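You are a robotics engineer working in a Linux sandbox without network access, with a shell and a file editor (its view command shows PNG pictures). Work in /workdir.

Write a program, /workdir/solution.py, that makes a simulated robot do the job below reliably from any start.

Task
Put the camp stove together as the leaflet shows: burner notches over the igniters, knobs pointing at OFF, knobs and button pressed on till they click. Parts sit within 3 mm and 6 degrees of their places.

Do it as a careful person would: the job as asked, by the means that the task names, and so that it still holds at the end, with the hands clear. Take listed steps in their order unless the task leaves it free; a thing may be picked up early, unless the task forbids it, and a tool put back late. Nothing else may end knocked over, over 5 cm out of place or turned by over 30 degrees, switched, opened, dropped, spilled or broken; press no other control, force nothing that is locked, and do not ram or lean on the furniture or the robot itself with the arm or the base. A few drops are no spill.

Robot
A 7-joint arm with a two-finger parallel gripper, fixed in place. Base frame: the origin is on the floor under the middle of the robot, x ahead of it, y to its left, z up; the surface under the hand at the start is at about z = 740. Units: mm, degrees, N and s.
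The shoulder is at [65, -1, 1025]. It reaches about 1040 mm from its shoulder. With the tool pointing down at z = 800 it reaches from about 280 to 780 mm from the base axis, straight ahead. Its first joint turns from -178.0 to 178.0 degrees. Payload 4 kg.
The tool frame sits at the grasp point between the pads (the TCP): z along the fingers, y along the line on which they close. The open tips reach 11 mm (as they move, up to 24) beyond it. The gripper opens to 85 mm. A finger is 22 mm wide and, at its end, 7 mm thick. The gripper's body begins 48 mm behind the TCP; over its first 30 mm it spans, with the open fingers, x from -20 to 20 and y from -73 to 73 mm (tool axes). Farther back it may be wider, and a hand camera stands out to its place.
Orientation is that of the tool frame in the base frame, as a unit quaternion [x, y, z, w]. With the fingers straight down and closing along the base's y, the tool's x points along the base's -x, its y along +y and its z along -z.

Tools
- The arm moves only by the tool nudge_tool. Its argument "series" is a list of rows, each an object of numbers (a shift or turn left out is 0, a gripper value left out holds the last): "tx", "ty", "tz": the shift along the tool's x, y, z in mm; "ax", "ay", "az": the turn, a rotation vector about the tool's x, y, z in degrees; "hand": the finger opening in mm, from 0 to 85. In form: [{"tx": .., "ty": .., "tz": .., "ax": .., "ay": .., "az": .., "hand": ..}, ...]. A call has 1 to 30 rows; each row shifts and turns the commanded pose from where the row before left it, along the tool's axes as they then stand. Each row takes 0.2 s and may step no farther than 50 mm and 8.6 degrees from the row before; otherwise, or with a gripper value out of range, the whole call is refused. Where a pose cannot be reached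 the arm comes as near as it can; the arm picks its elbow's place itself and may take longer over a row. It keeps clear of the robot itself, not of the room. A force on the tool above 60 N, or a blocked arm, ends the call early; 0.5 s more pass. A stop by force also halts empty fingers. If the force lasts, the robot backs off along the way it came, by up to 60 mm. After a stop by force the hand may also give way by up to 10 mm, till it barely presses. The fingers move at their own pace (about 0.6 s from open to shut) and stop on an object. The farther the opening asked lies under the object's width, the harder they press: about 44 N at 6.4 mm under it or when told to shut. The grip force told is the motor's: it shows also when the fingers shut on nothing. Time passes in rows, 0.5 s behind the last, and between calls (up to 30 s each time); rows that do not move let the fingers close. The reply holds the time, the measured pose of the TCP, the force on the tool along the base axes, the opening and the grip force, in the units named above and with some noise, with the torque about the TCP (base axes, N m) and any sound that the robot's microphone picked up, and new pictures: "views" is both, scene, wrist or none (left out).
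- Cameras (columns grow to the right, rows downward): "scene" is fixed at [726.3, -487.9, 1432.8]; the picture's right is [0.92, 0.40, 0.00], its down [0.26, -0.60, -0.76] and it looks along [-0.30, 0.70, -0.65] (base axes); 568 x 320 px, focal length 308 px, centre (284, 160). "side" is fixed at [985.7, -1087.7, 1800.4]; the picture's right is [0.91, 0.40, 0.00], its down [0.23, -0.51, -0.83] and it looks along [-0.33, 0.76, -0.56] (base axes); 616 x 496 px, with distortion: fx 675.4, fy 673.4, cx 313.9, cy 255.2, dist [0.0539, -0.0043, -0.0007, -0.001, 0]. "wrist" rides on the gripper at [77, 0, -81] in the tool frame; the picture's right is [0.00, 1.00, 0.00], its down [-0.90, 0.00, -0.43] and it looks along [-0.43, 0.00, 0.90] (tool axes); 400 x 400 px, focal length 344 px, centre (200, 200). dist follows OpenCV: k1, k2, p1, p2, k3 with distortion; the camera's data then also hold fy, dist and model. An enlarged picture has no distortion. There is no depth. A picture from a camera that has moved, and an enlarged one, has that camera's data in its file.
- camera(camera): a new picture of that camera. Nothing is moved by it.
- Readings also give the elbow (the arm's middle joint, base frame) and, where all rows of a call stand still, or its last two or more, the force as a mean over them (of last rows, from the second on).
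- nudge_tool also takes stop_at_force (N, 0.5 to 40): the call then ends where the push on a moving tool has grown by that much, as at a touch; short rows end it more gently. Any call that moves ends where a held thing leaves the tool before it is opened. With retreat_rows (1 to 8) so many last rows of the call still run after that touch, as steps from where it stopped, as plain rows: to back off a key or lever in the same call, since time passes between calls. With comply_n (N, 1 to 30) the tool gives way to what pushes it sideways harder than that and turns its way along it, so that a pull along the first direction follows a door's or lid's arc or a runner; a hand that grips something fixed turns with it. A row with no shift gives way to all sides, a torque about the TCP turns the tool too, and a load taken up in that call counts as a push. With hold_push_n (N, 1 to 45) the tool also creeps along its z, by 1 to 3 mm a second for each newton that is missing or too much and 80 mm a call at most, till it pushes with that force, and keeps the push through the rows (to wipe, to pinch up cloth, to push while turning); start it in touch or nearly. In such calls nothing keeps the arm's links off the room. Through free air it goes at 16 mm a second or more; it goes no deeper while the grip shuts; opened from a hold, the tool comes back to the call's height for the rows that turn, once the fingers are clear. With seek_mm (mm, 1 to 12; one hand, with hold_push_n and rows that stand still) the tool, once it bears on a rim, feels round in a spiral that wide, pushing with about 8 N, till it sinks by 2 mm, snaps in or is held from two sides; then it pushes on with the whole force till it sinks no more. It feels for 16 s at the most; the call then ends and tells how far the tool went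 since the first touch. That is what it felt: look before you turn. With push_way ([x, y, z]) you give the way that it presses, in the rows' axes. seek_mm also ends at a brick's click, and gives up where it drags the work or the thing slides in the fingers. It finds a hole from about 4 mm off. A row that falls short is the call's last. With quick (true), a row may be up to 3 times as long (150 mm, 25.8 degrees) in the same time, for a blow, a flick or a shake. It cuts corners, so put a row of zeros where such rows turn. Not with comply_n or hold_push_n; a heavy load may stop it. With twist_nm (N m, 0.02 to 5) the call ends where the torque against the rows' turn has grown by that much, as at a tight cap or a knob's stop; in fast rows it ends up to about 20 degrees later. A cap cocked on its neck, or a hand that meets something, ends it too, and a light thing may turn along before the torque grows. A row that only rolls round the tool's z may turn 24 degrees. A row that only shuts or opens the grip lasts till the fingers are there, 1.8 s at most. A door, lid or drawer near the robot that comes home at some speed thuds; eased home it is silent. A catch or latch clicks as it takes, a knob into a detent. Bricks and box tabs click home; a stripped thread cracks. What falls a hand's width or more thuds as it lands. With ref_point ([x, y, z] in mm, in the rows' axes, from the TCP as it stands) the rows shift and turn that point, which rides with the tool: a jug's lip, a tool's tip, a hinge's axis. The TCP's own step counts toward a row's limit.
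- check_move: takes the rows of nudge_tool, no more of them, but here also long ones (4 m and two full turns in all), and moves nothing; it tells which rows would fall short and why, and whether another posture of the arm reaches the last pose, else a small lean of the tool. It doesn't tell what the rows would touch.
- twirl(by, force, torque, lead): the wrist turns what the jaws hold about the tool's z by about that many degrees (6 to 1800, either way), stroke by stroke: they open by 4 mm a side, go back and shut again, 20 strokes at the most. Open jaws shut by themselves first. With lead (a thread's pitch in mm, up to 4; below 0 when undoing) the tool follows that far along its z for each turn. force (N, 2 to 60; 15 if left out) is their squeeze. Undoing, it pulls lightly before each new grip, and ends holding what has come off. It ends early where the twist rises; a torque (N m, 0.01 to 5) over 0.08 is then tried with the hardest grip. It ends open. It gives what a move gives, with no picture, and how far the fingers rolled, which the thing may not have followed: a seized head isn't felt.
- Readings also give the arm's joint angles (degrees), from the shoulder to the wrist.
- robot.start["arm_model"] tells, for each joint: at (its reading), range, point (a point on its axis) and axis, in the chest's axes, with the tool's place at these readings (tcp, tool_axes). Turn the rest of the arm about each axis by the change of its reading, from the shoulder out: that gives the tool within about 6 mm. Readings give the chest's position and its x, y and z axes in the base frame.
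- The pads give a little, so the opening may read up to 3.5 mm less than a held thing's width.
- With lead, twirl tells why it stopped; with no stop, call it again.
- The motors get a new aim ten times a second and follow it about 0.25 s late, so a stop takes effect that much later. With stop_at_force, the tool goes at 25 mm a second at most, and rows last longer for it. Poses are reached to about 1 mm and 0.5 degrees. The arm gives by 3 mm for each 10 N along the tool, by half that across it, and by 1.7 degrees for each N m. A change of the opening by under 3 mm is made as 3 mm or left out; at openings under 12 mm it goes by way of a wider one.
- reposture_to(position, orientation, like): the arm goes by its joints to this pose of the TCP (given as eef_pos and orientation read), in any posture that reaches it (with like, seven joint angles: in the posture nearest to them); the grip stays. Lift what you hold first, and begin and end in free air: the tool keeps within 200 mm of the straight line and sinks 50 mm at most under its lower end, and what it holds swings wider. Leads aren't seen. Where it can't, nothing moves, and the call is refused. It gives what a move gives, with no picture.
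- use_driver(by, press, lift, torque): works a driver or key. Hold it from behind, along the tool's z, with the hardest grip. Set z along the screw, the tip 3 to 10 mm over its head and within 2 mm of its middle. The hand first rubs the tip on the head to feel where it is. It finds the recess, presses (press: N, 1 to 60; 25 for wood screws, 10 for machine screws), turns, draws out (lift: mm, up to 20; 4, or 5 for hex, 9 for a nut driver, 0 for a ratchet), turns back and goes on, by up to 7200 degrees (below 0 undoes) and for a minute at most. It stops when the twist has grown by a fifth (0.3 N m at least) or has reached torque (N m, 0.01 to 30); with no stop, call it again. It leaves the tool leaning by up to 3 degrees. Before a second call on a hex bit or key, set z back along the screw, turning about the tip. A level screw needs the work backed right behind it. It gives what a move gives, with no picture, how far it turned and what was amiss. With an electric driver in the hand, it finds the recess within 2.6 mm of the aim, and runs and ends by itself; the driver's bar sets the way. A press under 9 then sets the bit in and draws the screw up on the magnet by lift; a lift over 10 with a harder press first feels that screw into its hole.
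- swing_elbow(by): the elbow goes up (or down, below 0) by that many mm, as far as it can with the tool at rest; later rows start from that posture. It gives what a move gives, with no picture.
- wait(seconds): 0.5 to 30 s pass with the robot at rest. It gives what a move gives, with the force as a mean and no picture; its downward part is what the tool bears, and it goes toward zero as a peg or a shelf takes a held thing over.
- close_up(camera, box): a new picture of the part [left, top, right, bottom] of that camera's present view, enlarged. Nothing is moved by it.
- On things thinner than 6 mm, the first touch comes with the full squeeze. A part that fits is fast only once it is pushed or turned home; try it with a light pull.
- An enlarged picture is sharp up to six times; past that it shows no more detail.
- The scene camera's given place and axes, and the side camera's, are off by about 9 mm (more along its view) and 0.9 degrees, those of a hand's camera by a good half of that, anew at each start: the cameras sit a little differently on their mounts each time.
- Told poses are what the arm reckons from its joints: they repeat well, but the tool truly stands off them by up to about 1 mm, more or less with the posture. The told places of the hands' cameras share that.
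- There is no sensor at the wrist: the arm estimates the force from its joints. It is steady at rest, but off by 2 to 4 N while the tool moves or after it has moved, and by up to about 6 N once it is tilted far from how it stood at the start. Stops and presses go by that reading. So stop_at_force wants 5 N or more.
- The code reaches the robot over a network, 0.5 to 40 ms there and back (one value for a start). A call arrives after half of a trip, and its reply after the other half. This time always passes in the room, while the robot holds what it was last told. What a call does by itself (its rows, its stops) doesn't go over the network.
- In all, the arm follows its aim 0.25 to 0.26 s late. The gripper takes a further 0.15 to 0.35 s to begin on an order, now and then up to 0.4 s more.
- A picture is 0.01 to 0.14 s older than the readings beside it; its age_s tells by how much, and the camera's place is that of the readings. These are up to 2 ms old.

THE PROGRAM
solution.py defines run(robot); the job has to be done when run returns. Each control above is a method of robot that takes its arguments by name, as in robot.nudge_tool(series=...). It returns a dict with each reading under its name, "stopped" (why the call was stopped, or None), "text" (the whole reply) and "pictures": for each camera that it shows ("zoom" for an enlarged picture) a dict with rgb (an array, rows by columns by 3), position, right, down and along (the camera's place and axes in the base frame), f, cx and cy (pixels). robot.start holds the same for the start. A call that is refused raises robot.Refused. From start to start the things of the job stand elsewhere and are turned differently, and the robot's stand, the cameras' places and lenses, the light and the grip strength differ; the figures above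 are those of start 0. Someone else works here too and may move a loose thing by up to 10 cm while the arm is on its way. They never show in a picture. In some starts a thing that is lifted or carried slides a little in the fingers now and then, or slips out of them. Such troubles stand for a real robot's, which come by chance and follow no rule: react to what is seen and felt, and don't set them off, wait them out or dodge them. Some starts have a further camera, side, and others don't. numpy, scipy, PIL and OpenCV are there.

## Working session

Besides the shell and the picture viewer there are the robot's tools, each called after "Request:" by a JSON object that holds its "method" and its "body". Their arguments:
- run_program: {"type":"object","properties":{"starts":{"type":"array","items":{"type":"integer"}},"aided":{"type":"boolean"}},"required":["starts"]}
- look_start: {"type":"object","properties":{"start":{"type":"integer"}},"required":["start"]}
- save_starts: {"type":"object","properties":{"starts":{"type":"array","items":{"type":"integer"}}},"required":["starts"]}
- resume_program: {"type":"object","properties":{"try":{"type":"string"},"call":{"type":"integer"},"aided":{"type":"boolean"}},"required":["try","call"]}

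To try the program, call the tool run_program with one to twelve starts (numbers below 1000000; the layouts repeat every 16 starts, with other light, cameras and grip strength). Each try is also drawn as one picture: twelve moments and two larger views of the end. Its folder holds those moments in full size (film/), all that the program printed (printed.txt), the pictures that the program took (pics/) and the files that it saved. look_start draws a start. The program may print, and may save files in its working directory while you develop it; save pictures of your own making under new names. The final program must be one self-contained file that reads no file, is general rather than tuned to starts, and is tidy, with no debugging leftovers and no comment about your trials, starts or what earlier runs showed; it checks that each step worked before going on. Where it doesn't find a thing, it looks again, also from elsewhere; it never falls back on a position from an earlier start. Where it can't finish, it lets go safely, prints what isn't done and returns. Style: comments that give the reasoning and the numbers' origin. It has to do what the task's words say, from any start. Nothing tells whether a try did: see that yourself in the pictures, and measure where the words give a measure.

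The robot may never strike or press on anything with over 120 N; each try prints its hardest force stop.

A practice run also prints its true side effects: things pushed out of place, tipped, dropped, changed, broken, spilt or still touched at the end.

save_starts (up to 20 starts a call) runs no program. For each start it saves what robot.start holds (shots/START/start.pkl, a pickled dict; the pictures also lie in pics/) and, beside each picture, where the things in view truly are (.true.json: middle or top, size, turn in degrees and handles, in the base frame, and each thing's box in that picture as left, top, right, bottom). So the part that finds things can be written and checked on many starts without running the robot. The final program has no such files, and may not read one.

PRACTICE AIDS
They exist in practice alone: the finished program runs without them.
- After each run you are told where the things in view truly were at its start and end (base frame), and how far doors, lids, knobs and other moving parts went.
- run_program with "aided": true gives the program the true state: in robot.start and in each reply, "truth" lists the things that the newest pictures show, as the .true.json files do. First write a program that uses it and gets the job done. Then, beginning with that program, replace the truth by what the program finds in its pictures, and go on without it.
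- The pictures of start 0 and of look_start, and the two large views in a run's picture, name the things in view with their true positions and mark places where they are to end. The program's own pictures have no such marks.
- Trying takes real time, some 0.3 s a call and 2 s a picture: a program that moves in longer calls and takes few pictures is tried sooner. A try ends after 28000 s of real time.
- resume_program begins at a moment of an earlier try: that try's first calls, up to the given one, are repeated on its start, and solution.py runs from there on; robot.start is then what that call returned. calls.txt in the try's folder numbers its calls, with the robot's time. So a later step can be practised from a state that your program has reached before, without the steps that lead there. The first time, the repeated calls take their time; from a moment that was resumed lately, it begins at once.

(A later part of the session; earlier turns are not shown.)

```bash
cd /workdir; cat src/4_scene.py src/5_plan.py
```

```text
# ------------------------------------------------------------------ what lies where

TABLE_Z = 740.0  # as the task tells it; the stove's fit refines it
SAFE_HEIGHT = 150.0  # of the fingertips over the table: 40 mm above seated pan supports
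STANDING = (5, 5, 0.01, 0.01, 0.01, 5)  # the doubt of a thing that stands on a known level


class Part:
    """A part: where it was last seen, or its pose in the hand, or its pose on the stove."""

    def __init__(self, bench, kind, pose, merit):
        self.bench, self.kind, self.seen, self.merit = bench, kind, pose, merit
        self.in_hand = self.on_stove = None

    @property
    def pose(self):
        if self.in_hand is not None:
            return self.bench.arm.pose @ self.in_hand
        return self.seen if self.on_stove is None else self.bench.stove @ self.on_stove

    @pose.setter
    def pose(self, pose):
        self.seen = pose

    def overlaps(self, other):
        apart = norm(self.pose[:2, 3] - other.pose[:2, 3])
        return apart < 0.8 * (self.kind.radius + other.kind.radius)


class Bench:
    """The stove, the parts round it, and the ways of looking at them."""

    def __init__(self, arm):
        self.arm = arm
        self.stove = None
        self.front = None
        self.parts = []

    @property
    def table(self):
        return TABLE_Z

    def bodies(self, *without):
        """The (shape, pose) of the stove and all parts but the given ones."""
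        return [(STOVE, self.stove)] + [(part.kind.shape, part.pose) for part in self.parts
                                        if part not in without]

    def trespass(self, pose):
        """How far the hand and wrist stick out of the space that the job takes up.

        Leaflets stand 55 mm or more behind the stove, and a wall may run beside the table,
        so only the space over the stove and the parts is known to be free.
        """
        if self.front is None:
            return 0.0
        into = inv(self.front)
        low, high = np.array([-520.0, -np.inf]), np.array([520.0, STOVE_HALF[1] + 35])
        for part in self.parts:
            middle = carry(into, part.pose[:3, 3])[:2]
            low = np.minimum(low, middle - max(part.kind.radius, 50))
            high = np.maximum(high, middle + max(part.kind.radius, 50))
        points = carry(into @ pose, hand_shape(40).points)[:, :2]
        return max(0.0, (low - points).max(), (points - high).max())

    def cost(self, pose):
        """How awkward a tool pose is for the arm and for the room."""
        strain = self.arm.strain(pose)
        return strain + (self.trespass(pose) / 15) ** 2 if np.isfinite(strain) else strain

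    def crowding(self, pose, opening, part):
        """A cost for the hand's nearness to things other than the part that it takes."""
        points = carry(pose, hand_shape(round(opening)).points)
        room = min(shape.distance(carry(inv(at), points)) for shape, at in self.bodies(part))
        return np.inf if room < 1.5 else (max(0.0, 12 - room) / 5) ** 2

    def carrying_height(self, part):
        """The level on which a part's underside clears everything else by 20 mm."""
        tops = [other.pose[2, 3] + other.kind.height for other in self.parts if other is not part]
        return max(tops + [self.table + STEM_TOP]) + 20

    def travel(self, pose, opening=None):
        """Go to a pose with an empty hand, by a way above everything on the table."""
        arm, floor = self.arm, self.table + SAFE_HEIGHT + tip_depth(0)
        if arm.pose[2, 3] < floor - 5:
            arm.move(self.lifted(arm.pose, floor))
        above = self.lifted(pose, floor)
        arm.move(above, opening=opening)
        if abs(arm.reading['joint angles'][2]) > 40:
            arm.raise_elbow(above)
        if above[2, 3] > pose[2, 3]:
            arm.move(pose, 30)

    def lifted(self, pose, z):
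        """A pose raised to z, and drawn in as far as the arm needs to reach it up there."""
        pose = shifted(pose, UP * max(0.0, z - pose[2, 3]))
        inward = (self.arm.shoulder - pose[:3, 3]) * [1, 1, 0]
        for _ in range(20):
            joints = self.arm.posture(pose)
            if norm(inward) < 400 or (joints is not None and joints[3] > 18):
                break
            pose = shifted(pose, 4 * inward / norm(inward))
        return pose

    def viewpoint(self, target, distance, spin=None, slant=0.0):
        """A tool pose whose camera has target in its middle, about slant off the vertical.

        spin is the wished yaw of the tool from the arm's direction; else the present one.
        """
        outward = azimuth(target - self.arm.shoulder)
        pull = 1 / 60 if spin is None else 1 / 20
        spin = self.arm.reading['joint angles'][6] if spin is None else spin
        options = []
        for turn, tilt, share in grid(range(-160, 161, 20), (-10, 0, 12, 25, 35, 45), (1, 0.85)):
            pose = pointing_down((0, 0, 0), outward + turn, tilt)
            camera = pose @ CAMERA
            pose[:3, 3] = target - share * distance * camera[:3, 2] - camera[:3, 3]
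            askew = (CAMERA_TILT - tilt - slant) / 12
            cost = self.cost(pose) + askew ** 2 + abs(turn - spin) * pull + 10 * (1 - share)
            options.append((cost, pose))
        cost, pose = min(options, key=lambda option: option[0])
        if not np.isfinite(cost):
            raise Trouble('a place is too far away to be looked at')
        return pose

    def look(self, target, distance, spin=None, slant=0.0):
        """Go to a viewpoint, with the fingers wide open and so out of the picture's middle."""
        self.travel(self.viewpoint(np.array(target, float), distance, spin, slant), 85)

    # ---- the stove

    def fit_stove(self, guesses, picture, span, turn):
        """The stove's pose in a picture, up to span mm and turn degrees from a guess."""
        bodies = self.bodies()[1:]
        _, pose = search(STOVE, guesses, picture, bodies, span, turn)
        return refine(STOVE, pose, [picture], bodies, (9, 9, 1.5, 0.1, 0.1, 3),
                      (2.0, 1.2, 0.6, 0.4, 0.4))

    def stove_below(self, place):
        """Look down on a place; the stove's pose and the picture if it stands there."""
        self.look((*place[:2], self.table + STOVE_TOP), 430, spin=0)
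        picture = self.arm.picture()
        for _, pose in green_plates(picture, picture.ground(self.table), 420, self.table, 5):
            fit = self.fit_stove([pose, pose @ level(yaw=180)], picture, 24, 4)
            if fit.quality > 0.4:
                return fit.pose, picture
        return None

    def find_stove(self, pictures):
        """Check the green plates that the fixed cameras show; else sweep the hand round."""
        plates = [plate for picture in pictures
                  for plate in green_plates(picture, (0, 0), 1000, self.table, 10)]
        places = [pose[:3, 3] for _, pose in sorted(plates, key=lambda plate: -plate[0])]
        outward = azimuth(self.arm.pose[:3, 3])
        places += [level(yaw=outward + turn)[:3, 0] * 620 for turn in (0, -35, 35, -70, 70)]
        for place in places:
            if 350 < norm(place[:2]) < 900:
                found = self.stove_below(place)
                if found:
                    self.stove = found[0]
                    return found[1]
        raise Trouble('the stove was not found')

    def calibrate(self, first):
        """Fit the hand camera's mount to views of the stove from all round."""
        away = self.stove[:3, 1] @ (self.stove[:3, 3] - self.arm.shoulder) > 0
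        self.front = self.stove @ level(yaw=0 if away else 180)
        pictures, poses = [first], [self.stove]
        for x, spin, slant in ((60, -120, 25), (0, 0, 25), (-60, 120, 25)):
            self.look(carry(self.front, (x, -30, STOVE_TOP)), 290, spin, slant)
            pictures.append(self.arm.picture())
            poses.append(self.fit_stove([self.stove], pictures[-1], 24, 2).pose)
        # Each view alone puts the stove a few mm elsewhere; wide windows bring them together.
        pose = level((*np.median([pose[:2, 3] for pose in poses], 0), TABLE_Z), yaw_of(self.stove))
        fit = refine(STOVE, pose, pictures, [], (20, 20, 0.05, 0.03, 0.03, 3),
                     (8, 6, 4, 3, 2, 1, 0.6, 0.6), mount_too=True)
        if fit.quality < 0.45:
            raise Trouble('the views of the stove do not agree')
        self.arm.mount = first.mount
        self.stove = fit.pose
        self.front = fit.pose @ level(yaw=0 if away else 180)

    # ---- the loose parts

    def loose(self, kind=None):
        return [part for part in self.parts
                if part.on_stove is None and part.in_hand is None and kind in (None, part.kind)]

    def sightings(self, picture):
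        """The parts that stand on the table in a picture, the clearest first."""
        bodies, seen = self.bodies(*self.loose()), []
        for score, kind, place in spot_rings(picture, KINDS, self.table, bodies):
            if not has_look(picture, kind, place) or STOVE.distance(
                    carry(inv(self.stove), place[None] + UP)) < 0.8 * kind.radius:
                continue
            guesses = [level(place, yaw) for yaw in range(0, kind.period or 1, kind.period // 36 or 1)]
            agreement, pose = rank_poses(kind.shape, guesses, grid(steps(2, 1), steps(2, 1), [0]),
                                         picture, bodies, 1.0)[0]
            fit = refine(kind.shape, pose, [picture], bodies, STANDING, (1.5, 1.0, 0.6))
            seen.append(Part(self, kind, fit.pose, (score + agreement + fit.quality) / 3))
        clearest = []
        for part in sorted(seen, key=lambda part: -part.merit):
            if part.merit > 0.5 and not any(part.overlaps(other) for other in clearest):
                clearest.append(part)
        return clearest

    def note(self, picture):
        """Bring the loose parts up to date with a picture."""
        for part in self.loose():
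            shape, bodies = part.kind.shape, self.bodies(part)
            if (picture.unhidden(carry(part.pose, shape.points), bodies).mean() > 0.9 and
                    refine(shape, part.pose, [picture], bodies, STANDING, (2, 1, 0.6)).quality < 0.4):
                self.parts.remove(part)
        for seen in self.sightings(picture):
            rivals = [part for part in self.loose() if part.overlaps(seen)]
            if all(seen.merit > part.merit or (seen.merit > 0.6 and part.kind is seen.kind)
                   for part in rivals):
                self.parts = [part for part in self.parts if part not in rivals] + [seen]

    def survey(self, enough, shift=0.0):
        """Look round the stove's sides and front, from 400 mm up, until enough() holds."""
        for x, y in ((-370, 40), (-400, -180), (-130, -200), (130, -200), (410, -180), (390, 40)):
            if enough():
                return
            self.look(carry(self.front, (x + np.sign(x) * shift, y - shift / 2, 0)), 400, spin=0)
            self.note(self.arm.picture())


# ------------------------------------------------------------------ choosing a grasp

TILTS = (0, 8, 16, 23, 30, 36, -8, -16, -23, -30)
APPROACH = 40.0  # how high over its final pose the hand stops for a last look


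def grip_pose(kind, grip, tilt):
    """The tool's pose in a part's frame, with the pads' lowest corner on the band's floor.

    The tool tilts about the line on which it closes, so the pads stay upright. The more
    it tilts, the nearer that corner comes to the grip, where the pads would else be short.
    """
    x, y, yaw = grip
    pose, side = pointing_down((0, 0, 0), yaw, tilt), -PAD_HALF if tilt > 0 else PAD_HALF
    corner = carry(pose, (side, 0, tip_depth(kind.width)))
    beside = side * (1 - abs(tilt) / 60) * level(yaw=yaw)[:3, 0]
    return shifted(pose, (x, y, kind.band[0]) + beside - corner)


def wide_opening(kind):
    """7 mm to spare on either side; the inner finger then still clears a bowl's cone."""
    return kind.width + 14


def choose_grasp(bench, part, goals):
    """(cost, grip, goal): the easiest way to take a part and set it down at one of the goals.

    Parts at the table's far end are only reached with a tilted hand, and the last joint
    cannot turn all round, so taking and setting down have to be planned together.
    """
    kind, arm, known = part.kind, bench.arm, {}
    lift = UP * (bench.carrying_height(part) - part.pose[2, 3])

    def cost(pose, rise):
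        key = (np.round(pose, 2) + 0.0).tobytes()
        if key not in known:
            known[key] = bench.cost(pose)
            if np.isfinite(known[key]):
                known[key] = (known[key] + arm.strain(shifted(pose, rise))) / 2
        return known[key]

    options = []
    for grip, tilt in itertools.product(kind.grips, TILTS):
        grip = grip_pose(kind, grip, tilt)
        take = part.pose @ grip
        if np.isfinite(cost(take, lift)):
            options += [(cost(take, lift) + cost(goal @ grip, UP * APPROACH) + (tilt / 16) ** 2
                         + abs(wrap(yaw_of(goal) - yaw_of(part.pose))) / 300, grip, goal)
                        for goal in goals]
    best = (np.inf, None, None)
    for total, grip, goal in sorted(options, key=lambda option: option[0])[:400]:
        if total >= best[0]:
            break
        take, put = part.pose @ grip, goal @ grip
        total += bench.crowding(take, wide_opening(kind), part)
        total += bench.crowding(put, kind.width + 8, part)
        if total < best[0]:
            way = arm.path(shifted(take, lift), shifted(put, UP * APPROACH), 45)
            total += min(8.0, max(bench.cost(pose) for pose in way[::2])) / 4
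            best = min(best, (total, grip, goal), key=lambda option: option[0])
    return best
```

```bash
cd /workdir; cat src/6_job.py; cat dev/dbg.py dev/mk.sh
```

```text
# ----------------------------------------------------------------------------- the job

def misfit(kind, off):
    """What is wrong with a part that stands at off from its place, or None.

    The task allows 3 mm and 6 degrees. A part that hangs on something is 6 mm or more too
    high at one side, while a single picture tells heights to about 2 mm.
    """
    aside, turned = norm(off[:2, 3]), abs(wrap(yaw_of(off), kind.period)) if kind.period else 0
    high = off[2, 3] + kind.radius * np.sin(np.radians(tilt_of(off)))
    if aside > 2.6 or turned > 4.5 or high > 4:
        return 'it sits %.1f mm aside, %.1f mm high and %.1f degrees turned' % (aside, high, turned)
    return None


class Job:
    """Fetches the parts one by one and puts them on the stove."""

    def __init__(self, robot):
        self.robot = robot
        self.arm = Arm(robot)
        self.bench = Bench(self.arm)

    def prepare(self):
        arm, bench = self.arm, self.bench
        outward = azimuth(arm.pose[:3, 3] - arm.shoulder)
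        arm.raise_elbow(pointing_down(arm.pose[:3, 3], outward + 90))
        pictures = [Picture(data) for data in self.robot.start['pictures'].values()]
        bench.calibrate(bench.find_stove(pictures))
        bench.survey(lambda: False)

    # ---- taking a part

    def locate(self, kind, seat):
        """The loose part of a kind that lies nearest to its seat, freshly seen from above."""
        arm, bench = self.arm, self.bench
        for attempt in range(6):
            if not bench.loose(kind):
                bench.survey(lambda: bench.loose(kind), shift=70.0 * (attempt % 3))
                continue
            home = carry(bench.stove, (*seat, 0))
            place = min((part.pose[:3, 3] for part in bench.loose(kind)),
                        key=lambda place: norm(place - home))
            bench.look(place, 330)
            bench.note(arm.picture())
            near = [part for part in bench.loose(kind) if norm(part.pose[:3, 3] - place) < 15]
            if near and self.inspect(near[0], 2.0, kind.period / 2):
                return near[0]
            bench.parts = [part for part in bench.parts if part not in near]
        raise Trouble('it was not found')

    def inspect(self, part, span, turn):
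        """Measure a loose part in an enlarged picture; False if it is not there."""
        shape, bodies = part.kind.shape, self.bench.bodies(part)
        picture = self.arm.close_up(carry(part.pose, shape.points), span + 5)
        _, pose = search(shape, [part.pose], picture, bodies, span, turn)
        fit = refine(shape, pose, [picture], bodies, STANDING)
        if fit.quality > 0.45:
            part.pose = fit.pose
        return fit.quality > 0.45

    def take(self, part, grip):
        arm, kind = self.arm, part.kind
        self.bench.travel(shifted(part.pose @ grip, UP * APPROACH), wide_opening(kind))
        if not self.inspect(part, 4.0, min(6.0, kind.period)):
            raise Trouble('it was no longer where it had been seen')
        target = part.pose @ grip
        arm.move(shifted(target, UP * (kind.height - kind.band[0] + 8)), 15)
        if arm.feel(target, 4):
            raise Trouble('the fingers met something on their way down')
        arm.grip(0)
        part.in_hand = inv(arm.pose) @ part.pose
        self.check_hold(part)

    def holds(self, part):
        """The pads give, so the opening may read up to 3.5 mm under the width."""
        width, squeeze = part.kind.width, self.arm.reading['gripper_force']
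        return max(0.8, width - 4) < self.arm.opening < width + 3 and squeeze > 10

    def check_hold(self, part):
        if not self.holds(part):
            raise Trouble('the fingers stood at %.1f mm, not at its width' % self.arm.opening)

    # ---- carrying it

    def measure_held(self, part):
        """Find out how a part sits between the pads, where it can slide and swing."""
        arm, shape = self.arm, part.kind.shape
        self.check_hold(part)
        picture = arm.close_up(carry(part.pose, shape.points), 10)
        pads = inv(part.in_hand) @ frame((0, 0, tip_depth(part.kind.width) - 5))
        expected = picture.tool @ part.in_hand
        for slide, swing in ((2, 4), (10, 30)):
            guesses = [expected @ pads @ frame(turn=(0, angle, 0)) @ inv(pads)
                       for angle in steps(swing, 2)]
            shifts = grid(steps(slide, 0.6), [0], steps(slide, 0.6)) @ picture.tool[:3, :3].T
            ranked = rank_poses(shape, guesses, shifts, picture, [], 0.6)
            fits = [refine(shape, pose, [picture], [], (3, 0.8, 1.5, 2, 3, 3), windows, axes=pads)
                    for pose in [expected] + [pose for _, pose in ranked[:3]]
                    for windows in ((2, 1.2, 0.6, 0.35, 0.35), (0.8, 0.5, 0.35, 0.35))]
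            fit = max(fits, key=lambda fit: round(fit.quality, 2))
            if fit.quality > 0.7:
                break
        if fit.quality < 0.4:
            raise Trouble('it could not be made out in the fingers')
        part.in_hand = inv(picture.tool) @ fit.pose

    def aim(self, part, goal, rise=0.0):
        """The tool pose that holds a part rise mm over its goal on the stove."""
        return shifted(self.bench.stove @ goal @ inv(part.in_hand), UP * rise)

    def lift(self, part):
        rise = self.bench.carrying_height(part) - part.pose[2, 3]
        if rise > 1:
            self.arm.move(shifted(self.arm.pose, UP * rise), 20)
        self.check_hold(part)

    def bring(self, part, goal):
        """Carry a part over everything to beside its seat, and measure both from there."""
        arm, bench = self.arm, self.bench
        self.lift(part)
        over = self.aim(part, goal, bench.carrying_height(part) - (bench.stove @ goal)[2, 3])
        back = -level(yaw=yaw_of(over))[:3, 0]
        arm.move(min((shifted(over, back * far) for far in (40, 20, 0)),
                     key=lambda pose: min(bench.cost(pose), 99) // 3), 35)
        self.measure_held(part)
        fit = bench.fit_stove([bench.stove], arm.picture(), 4, 0)
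        if fit.quality < 0.35:
            raise Trouble('the stove was no longer where it had been seen')
        bench.stove = fit.pose

    # ---- putting it on

    def off(self, part, goal):
        """A part's pose, seen from its goal."""
        return inv(self.bench.stove @ goal) @ part.pose

    def seat(self, part, goal):
        arm, kind = self.arm, part.kind
        arm.move(self.aim(part, goal, self.off(part, goal)[2, 3]), 20)
        arm.move(self.aim(part, goal, kind.lead + 8), 12)
        self.measure_held(part)
        arm.feel(self.aim(part, goal, kind.lead + 3), 4)
        arm.feel(self.aim(part, goal, -3), 2)
        if kind.clicks:
            self.press(part, goal)
        self.measure_held(part)
        wrong = misfit(kind, self.off(part, goal))
        if wrong:
            raise Trouble(wrong)

    def press(self, part, goal):
        arm = self.arm
        down = (-UP @ arm.pose[:3, :3]).tolist()
        for force in (14, 24, 35):
            if 'click' in arm.reading['text']:
                return
            arm.nudge([{}] * 8, hold_push_n=force, push_way=down)
        if 'click' not in arm.reading['text']:
            raise Trouble('it did not click')

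    def release(self, part):
        arm = self.arm
        part.pose, part.in_hand = part.pose, None
        arm.grip(part.kind.width + 8)
        arm.move(shifted(arm.pose, UP * APPROACH), 12)

    def verify(self, part, goal):
        """Look at a part that has been let go, and count it as done if it is in its place."""
        arm, bench, kind = self.arm, self.bench, part.kind
        bench.look(part.pose[:3, 3], 240 + kind.radius)
        bench.stove = bench.fit_stove([bench.stove], arm.picture(), 4, 0).pose
        home, bodies = bench.stove @ goal, bench.bodies(part)
        picture = arm.close_up(carry(home, kind.shape.points), 10)
        _, pose = search(kind.shape, [home], picture, bodies, 5, min(10, kind.period))
        fit = refine(kind.shape, pose, [picture], bodies, (5, 5, 2, 2, 2, 5))
        if fit.quality < 0.45:
            raise Trouble('it was not seen in its place')
        part.pose = fit.pose
        wrong = misfit(kind, self.off(part, goal))
        if wrong:
            raise Trouble(wrong)
        part.on_stove = goal

    def install(self, kind, seat):
        bench, part, goal = self.bench, None, None
        for attempt in range(5):
            try:
                if part is None or part.in_hand is None:
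                    part = self.locate(kind, seat)
                    goals = [bench.stove @ level((*seat, kind.seat_z), yaw)
                             for yaw in range(0, 360, kind.period or 15)]
                    cost, grip, goal = choose_grasp(bench, part, goals)
                    if grip is None:
                        raise Trouble('the hand cannot get at it')
                    goal = inv(bench.stove) @ goal
                    self.take(part, grip)
                self.bring(part, goal)
                self.seat(part, goal)
                self.release(part)
                self.verify(part, goal)
                return
            except Trouble as trouble:
                print(kind.name, trouble)
                last = trouble
                self.arm.nudge([{}])
                if part is not None and part.in_hand is not None and not self.holds(part):
                    self.release(part)
        raise last


def run(robot):
    job = Job(robot)
    try:
        job.prepare()
        for kind, seat in STEPS:
            job.install(kind, seat)
    except Trouble as trouble:
        print('NOT DONE', trouble)


# ======================= development only =======================
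import time as _time
np.set_printoptions(precision=2, suppress=True, linewidth=200)
_log = open('log.txt', 'w')
_state = dict(n=0, calls=0, job=None, where='')
def _p(*a):
    print(*a, file=_log, flush=True)
def _d(pose):
    return f'{pose[:3,3]} {turn_of(pose)}'
_refine = refine
_pending = []
def _flush():
    if not _pending: return
    fit, shape, pic, bodies, caller = max(_pending, key=lambda e: round(e[0].quality, 2))
    qs = ' '.join('%.2f' % e[0].quality for e in _pending)
    _pending.clear()
    _state['n'] += 1
    im = cv2.resize(pic.rgb, None, fx=1.5, fy=1.5, interpolation=cv2.INTER_CUBIC)
    which, n = pic.edges(shape, fit.pose, bodies)
    for u in (pic.project(carry(fit.pose, shape.points[which])) + 0.5) * 1.5 - 0.5:
        cv2.circle(im, (int(round(u[0] * 16)), int(round(u[1] * 16))), 14, (255, 0, 0), -1, cv2.LINE_AA, 4)
    cv2.imwrite(f"fit_{_state['n']:03d}_{caller}.jpg", im[..., ::-1])
    _p(f"      fit {_state['n']} {caller} q={fit.quality:.2f} n={len(which)} ({qs}) spread={fit.spread}")
def refine(shape, pose, pictures, bodies, *a, **k):
    fit = _refine(shape, pose, pictures, bodies, *a, **k)
    import sys
    caller = sys._getframe(1).f_code.co_name
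    if caller not in ('sightings', 'note', 'calibrate'):
        if _pending and (_pending[0][2] is not pictures[0] or _pending[0][1] is not shape): _flush()
        _pending.append((fit, shape, pictures[0], bodies, caller))
    return fit
_nudge = Arm.nudge
def _nudge2(self, rows, **o):
    _flush()
    r = _nudge(self, rows, **o)
    t = self.reading
    extra = [k for k in t if k not in ('stopped', 'text', 'clock', 'eef_pos', 'orientation', 'ft_force', 'moment', 'gripper_width', 'gripper_force', 'joint angles', 'elbow', 'chest position', 'chest axes', 'pictures', 'truth') and not k.startswith('joints allow') and k != 'mean force']
    if r or o or extra or 'reach' in t['text'] or any('hand' in x for x in rows[:1]) and len(rows) <= 3:
        _p(f"      nudge t={t['clock']} {o} pos={t['eef_pos']} F={t['ft_force']} w={t['gripper_width']} gf={t['gripper_force']} stopped={r and r[:110]} {[(k, t[k]) for k in extra]}", t['text'][:300] if 'reach' in t['text'] else '')
    return r
Arm.nudge = _nudge2
_move = Arm.move
def _move2(self, pose, *a, **k):
    import sys
    far = norm(pose[:3,3]-self.pose[:3,3])
    try:
        _move(self, pose, *a, **k)
    finally:
        m = inv(pose) @ self.pose
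        if _state.get('moves') or norm(m[:3,3]) > 4: _p(f'        move {sys._getframe(1).f_code.co_name} {far:.0f} miss {_d(m)}')
Arm.move = _move2
_state['moves'] = False
def _wrap(cls, name, after=None):
    f = getattr(cls, name)
    def g(self, *a, **k):
        job = self
        part = a[0] if a and isinstance(a[0], Part) else None
        before = None if part is None or part.in_hand is None else part.in_hand.copy(), job.bench.stove
        _state['fits'] = []
        try:
            r = f(self, *a, **k)
        except Trouble as e:
            _flush()
            _p(f"  !! {name} t={job.arm.reading['clock']}: {e}")
            raise
        _flush()
        _p(f"  {name} t={job.arm.reading['clock']}", after(job, a, r, before) if after else '')
        return r
    setattr(cls, name, g)
def _heldchange(job, a, r, before):
    h = a[0].in_hand
    return f"change {h[:3,3]-before[0][:3,3]} {turn_of(h @ inv(before[0]))} F={job.arm.reading['ft_force']} w={job.arm.opening}"
_wrap(Job, 'prepare', lambda j, a, r, b: f'stove {_d(j.bench.stove)} mount {_d(j.arm.mount)} parts {len(j.bench.parts)}')
_wrap(Job, 'locate', lambda j, a, r, b: f'===== {r.kind.name} {_d(r.pose)}')
_wrap(Job, 'inspect', lambda j, a, r, b: f'{r} {_d(a[0].pose)}')
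_wrap(Job, 'take', lambda j, a, r, b: f"tilt {np.degrees(np.arcsin(a[1][2,0])):.0f} miss {_d(inv(a[0].seen @ a[1]) @ j.arm.pose)} q={j.arm.reading['joint angles']}")
_wrap(Job, 'measure_held', _heldchange)
_wrap(Job, 'bring', lambda j, a, r, b: f"stove change {_d(inv(b[1]) @ j.bench.stove)} q={j.arm.reading['joint angles']}")
_wrap(Job, 'seat', lambda j, a, r, b: 'part in goal ' + _d(j.off(a[0], a[1])))
_wrap(Job, 'release')
_wrap(Job, 'verify', lambda j, a, r, b: f'{_d(inv(j.bench.stove @ a[1]) @ a[0].seen)} stove change {_d(inv(b[1]) @ j.bench.stove)}')
_run = run
def run(robot):
    try:
        _run(robot)
    finally:
        _p('cpu', _time.process_time())
#!/bin/sh
cd /workdir; cat src/[1-9]*.py dev/dbg.py $1 > solution.py
```

View /workdir/start0/pics/000_side.png

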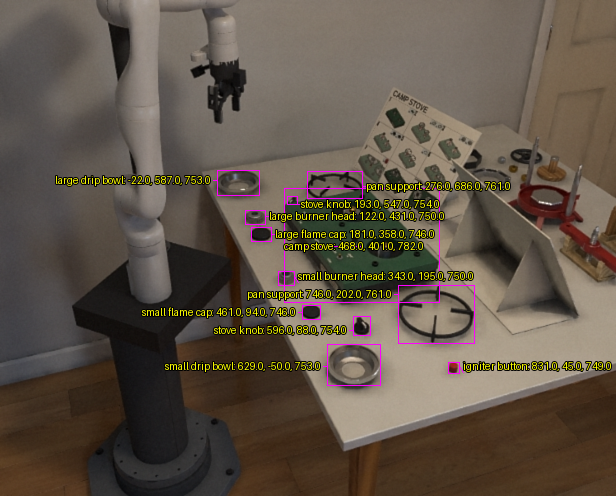

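```bash
cd /workdir; ls runs; ls runs/011_start0 | head -20; tail -40 runs/011_start0/log.txt; cat dev/lib.py dev/plan.py
```

```text
002_start0
003_start0
004_start0
005_start0
006_start0
007_start1
007_start2
007_start3
007_start4
007_start5
007_start6
007_start7
007_start8
008_start10
008_start11
008_start12
008_start13
008_start14
008_start15
008_start9
009_start0
010_start0
011_start0
011_start4
calls.txt
film
film.png
fit_001_fit_stove.jpg
fit_002_fit_stove.jpg
fit_003_fit_stove.jpg
fit_004_fit_stove.jpg
fit_005_inspect.jpg
fit_006_inspect.jpg
fit_007_measure_held.jpg
fit_008_fit_stove.jpg
fit_009_measure_held.jpg
fit_010_measure_held.jpg
fit_011_fit_stove.jpg
fit_012_verify.jpg
fit_013_inspect.jpg
fit_014_inspect.jpg
fit_015_measure_held.jpg
fit_016_fit_stove.jpg
fit_017_measure_held.jpg
      nudge t=395.6 {} pos=[320.6, 394.2, 875.9] F=[-0.5, -0.9, -1.0] w=36.8 gf=43.8 stopped=None [('heard', 'pop')] 
      fit 79 measure_held q=0.92 n=217 (0.91 0.91 0.92 0.92 0.89 0.88 0.92 0.92) spread=[0.05 0.03 0.07 0.14 0.15 0.2 ]
  measure_held t=397.6 change [ 0.23  0.03 -0.73] [-0.38  0.22  0.17] F=[0.0, -0.8, -0.1] w=36.8
      fit 80 fit_stove q=0.86 n=107 (0.86) spread=[0.13 0.13 0.32 0.08 0.09 0.05]
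  bring t=397.6 stove change [-0.17 -0.07 -0.16] [ 0.02  0.03 -0.03] q=[80.2, 33.5, 31.0, 94.6, -21.5, 57.2, -83.5]
      fit 81 measure_held q=0.93 n=218 (0.93 0.93 0.93 0.93 0.93 0.90 0.93 0.93) spread=[0.05 0.03 0.07 0.14 0.15 0.2 ]
  measure_held t=400.5 change [-0.14  0.01  0.51] [ 0.11  0.55 -0.19] F=[0.1, -0.9, 1.3] w=36.8
      nudge t=401.5 {'stop_at_force': 8.0} pos=[321.0, 394.2, 848.8] F=[0.0, -0.3, 1.1] w=36.8 gf=43.7 stopped=None [] 
      nudge t=404.1 {'stop_at_force': 8.0} pos=[321.4, 393.9, 836.8] F=[0.7, 0.0, 2.1] w=36.8 gf=43.4 stopped=stopped in row 9: the force on the tool changed by as much as was asked; the commanded pose now lies on the ro [('stopped in row 9', "the force on the tool changed by as much as was asked; the commanded pose now lies on the row's line, as far along as the tool got")] 
      nudge t=406.2 {'hold_push_n': 14, 'push_way': [0.03820332464818114, 0.0046265201101472544, 0.9992592763129579]} pos=[321.4, 393.9, 836.5] F=[-1.0, -2.8, 13.2] w=36.8 gf=43.8 stopped=None [] 
      nudge t=408.3 {'hold_push_n': 24, 'push_way': [0.03820332464818114, 0.0046265201101472544, 0.9992592763129579]} pos=[321.2, 393.7, 835.5] F=[-2.4, -5.0, 22.6] w=36.8 gf=44.1 stopped=None [('heard', 'snap')] 
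      nudge t=410.4 {'hold_push_n': 35, 'push_way': [0.03820332464818114, 0.0046265201101472544, 0.9992592763129579]} pos=[321.2, 393.7, 835.5] F=[-4.6, -7.8, 34.6] w=36.8 gf=43.3 stopped=None [] 
  !! seat t=410.4: it did not click
      nudge t=412.5 {} pos=[321.2, 394.9, 875.2] F=[-0.2, -2.0, -1.2] w=36.8 gf=43.5 stopped=None [('heard', 'pop')] 
      fit 82 measure_held q=0.93 n=217 (0.93 0.93 0.93 0.93 0.93 0.93 0.93 0.93) spread=[0.05 0.03 0.06 0.14 0.15 0.2 ]
  measure_held t=414.5 change [ 0.21 -0.04 -0.64] [0.   0.01 0.15] F=[-0.2, -1.0, -0.4] w=36.8
      fit 83 fit_stove q=0.87 n=109 (0.87) spread=[0.14 0.13 0.32 0.08 0.09 0.05]
  bring t=414.5 stove change [ 0.12 -0.03  0.05] [-0.01 -0.01 -0.01] q=[78.9, 33.2, 29.4, 94.7, -21.2, 56.9, -84.0]
      fit 84 measure_held q=0.94 n=218 (0.91 0.89 0.91 0.89 0.88 0.88 0.93 0.94) spread=[0.05 0.03 0.06 0.14 0.16 0.21]
  measure_held t=417.6 change [-0.05  0.07  0.51] [-0.06  0.98 -0.65] F=[0.1, -2.0, -0.1] w=36.8
      nudge t=418.6 {'stop_at_force': 8.0} pos=[321.4, 394.0, 847.6] F=[0.3, -1.6, 0.4] w=36.8 gf=43.4 stopped=None [] 
      nudge t=421.0 {'stop_at_force': 8.0} pos=[320.9, 393.4, 836.6] F=[1.8, -1.8, 0.7] w=36.8 gf=43.2 stopped=stopped in row 8: the force on the tool changed by as much as was asked; the commanded pose now lies on the ro [('stopped in row 8', "the force on the tool changed by as much as was asked; the commanded pose now lies on the row's line, as far along as the tool got")] 
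      nudge t=423.1 {'hold_push_n': 14, 'push_way': [0.05370933466077305, 0.011303230036924176, 0.9984926361075626]} pos=[321.1, 393.6, 836.1] F=[0.8, -4.3, 13.3] w=36.8 gf=43.0 stopped=None [] 
      nudge t=425.3 {'hold_push_n': 24, 'push_way': [0.05370933466077305, 0.011303230036924176, 0.9984926361075626]} pos=[321.5, 393.5, 835.0] F=[-1.0, -8.0, 24.2] w=36.8 gf=43.6 stopped=None [('heard', 'snap')] 
      nudge t=427.4 {'hold_push_n': 35, 'push_way': [0.05370933466077305, 0.011303230036924176, 0.9984926361075626]} pos=[321.5, 393.4, 834.9] F=[-2.8, -10.2, 34.9] w=36.8 gf=43.6 stopped=None [] 
  !! seat t=427.4: it did not click
      nudge t=429.4 {} pos=[320.9, 394.3, 875.4] F=[-1.0, -1.1, -1.0] w=36.8 gf=43.8 stopped=None [('heard', 'pop')] 
      fit 85 measure_held q=0.92 n=217 (0.89 0.91 0.91 0.92 0.92 0.92 0.92 0.92) spread=[0.05 0.03 0.06 0.15 0.15 0.21]
  measure_held t=431.5 change [ 0.15 -0.04 -0.66] [-0.09 -0.16  0.61] F=[0.4, -1.3, 0.4] w=36.8
      fit 86 fit_stove q=0.88 n=109 (0.88) spread=[0.14 0.13 0.32 0.08 0.09 0.05]
  bring t=431.5 stove change [ 0.15  0.09 -0.05] [-0.07 -0.03  0.05] q=[77.0, 32.6, 27.6, 95.3, -21.5, 56.1, -83.8]
      fit 87 measure_held q=0.94 n=218 (0.93 0.93 0.93 0.93 0.88 0.90 0.94 0.93) spread=[0.05 0.04 0.06 0.15 0.15 0.22]
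  measure_held t=434.3 change [-0.17  0.03  0.51] [ 0.06  0.5  -0.33] F=[-0.3, -0.8, 1.3] w=36.8
      nudge t=435.4 {'stop_at_force': 8.0} pos=[321.2, 393.8, 847.6] F=[-0.2, -0.9, 1.2] w=36.8 gf=43.4 stopped=None [] 
      nudge t=437.7 {'stop_at_force': 8.0} pos=[321.5, 393.5, 836.4] F=[-1.1, -1.2, 2.4] w=36.8 gf=44.0 stopped=stopped in row 8: the force on the tool changed by as much as was asked; the commanded pose now lies on the ro [('stopped in row 8', "the force on the tool changed by as much as was asked; the commanded pose now lies on the row's line, as far along as the tool got")] 
      nudge t=439.9 {'hold_push_n': 14, 'push_way': [0.06672708542126075, 0.006235055600907959, 0.9977517828362109]} pos=[321.8, 393.6, 836.1] F=[-2.6, -3.9, 13.5] w=36.8 gf=43.1 stopped=None [] 
      nudge t=442.0 {'hold_push_n': 24, 'push_way': [0.06672708542126075, 0.006235055600907959, 0.9977517828362109]} pos=[321.6, 393.2, 835.2] F=[-4.3, -6.0, 23.5] w=36.8 gf=43.2 stopped=None [('heard', 'snap')] 
      nudge t=444.1 {'hold_push_n': 35, 'push_way': [0.06672708542126075, 0.006235055600907959, 0.9977517828362109]} pos=[321.7, 393.2, 835.1] F=[-6.1, -8.8, 35.5] w=36.8 gf=43.5 stopped=None [] 
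  !! seat t=444.1: it did not click
cpu 49.783191037
import glob, json, sys, os, time
import numpy as np
from PIL import Image
src=''.join(open(f).read() for f in sorted(glob.glob('/workdir/src/[1-9]*.py')))
exec(compile(src,'src','exec'))
def load(f):
    d=json.load(open(f[:-4]+'.json')); d['rgb']=np.array(Image.open(f).convert('RGB'))
    return d
def truth(s):
    t={}
    for f in glob.glob(f'/workdir/shots/{s%16}/pics/*.true.json'):
        for x in json.load(open(f))['things']: t[(x['name'],tuple(x['centre']))]=x
    return list(t.values())
def survey_dir(s):
    return '/workdir/runs/006_start0' if s==0 else glob.glob(f'/workdir/runs/00[78]_start{s}')[0]
def survey(s):
    d=survey_dir(s); cal=np.load(d+'/cal.npz')
    return cal,[Picture(load(f),cal['mount'],85) for f in sorted(glob.glob(d+'/pics/*wrist.png'))[-6:]]
def draw(pic,items,bodies=(),scale=2):
    im=cv2.resize(pic.rgb,None,fx=scale,fy=scale,interpolation=cv2.INTER_CUBIC)
    for shape,pose in items:
        which,n=pic.edges(shape,pose,[b for b in bodies if b[0] is not shape])
        for u in (pic.project(carry(pose,shape.points[which]))+0.5)*scale-0.5:
            cv2.circle(im,(int(round(u[0]*16)),int(round(u[1]*16))),12,(255,0,0),-1,cv2.LINE_AA,4)
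    return im
import sys; sys.path.insert(0,'/workdir/dev')
from lib import *
import pickle
def bench_of(s):
    st=pickle.load(open(f'/workdir/shots/{s}/start.pkl','rb'))
    class R: start=st
    a=Arm(R); b=Bench(a); cal=np.load(survey_dir(s)+'/cal.npz'); b.stove=cal['stove']; b.front=cal['front']
    for t in truth(s):
        for k in KINDS:
            if t['name'].replace('stove ','')==k.name: b.parts.append(Part(b,k,level((*t['centre'][:2],740),t['yaw']),1))
    return b
if __name__=='__main__':
  for s in range(16):
    b=bench_of(s); out=[]; t0=time.time()
    for kind,seat in STEPS:
        home=carry(b.stove,(*seat,0))
        part=min(b.loose(kind),key=lambda p:norm(p.pose[:3,3]-home))
        goals=[b.stove@level((*seat,kind.seat_z),y) for y in range(0,360,kind.period or 15)]
        c,g,goal=choose_grasp(b,part,goals)
        out.append('   --   ' if g is None else '%4.1f/%3d'%(c,np.degrees(np.arcsin(g[2,0]))))
        part.on_stove=level((*seat,kind.seat_z))
    print('%2d'%s,' '.join(out),round(time.time()-t0,1),flush=True)
```

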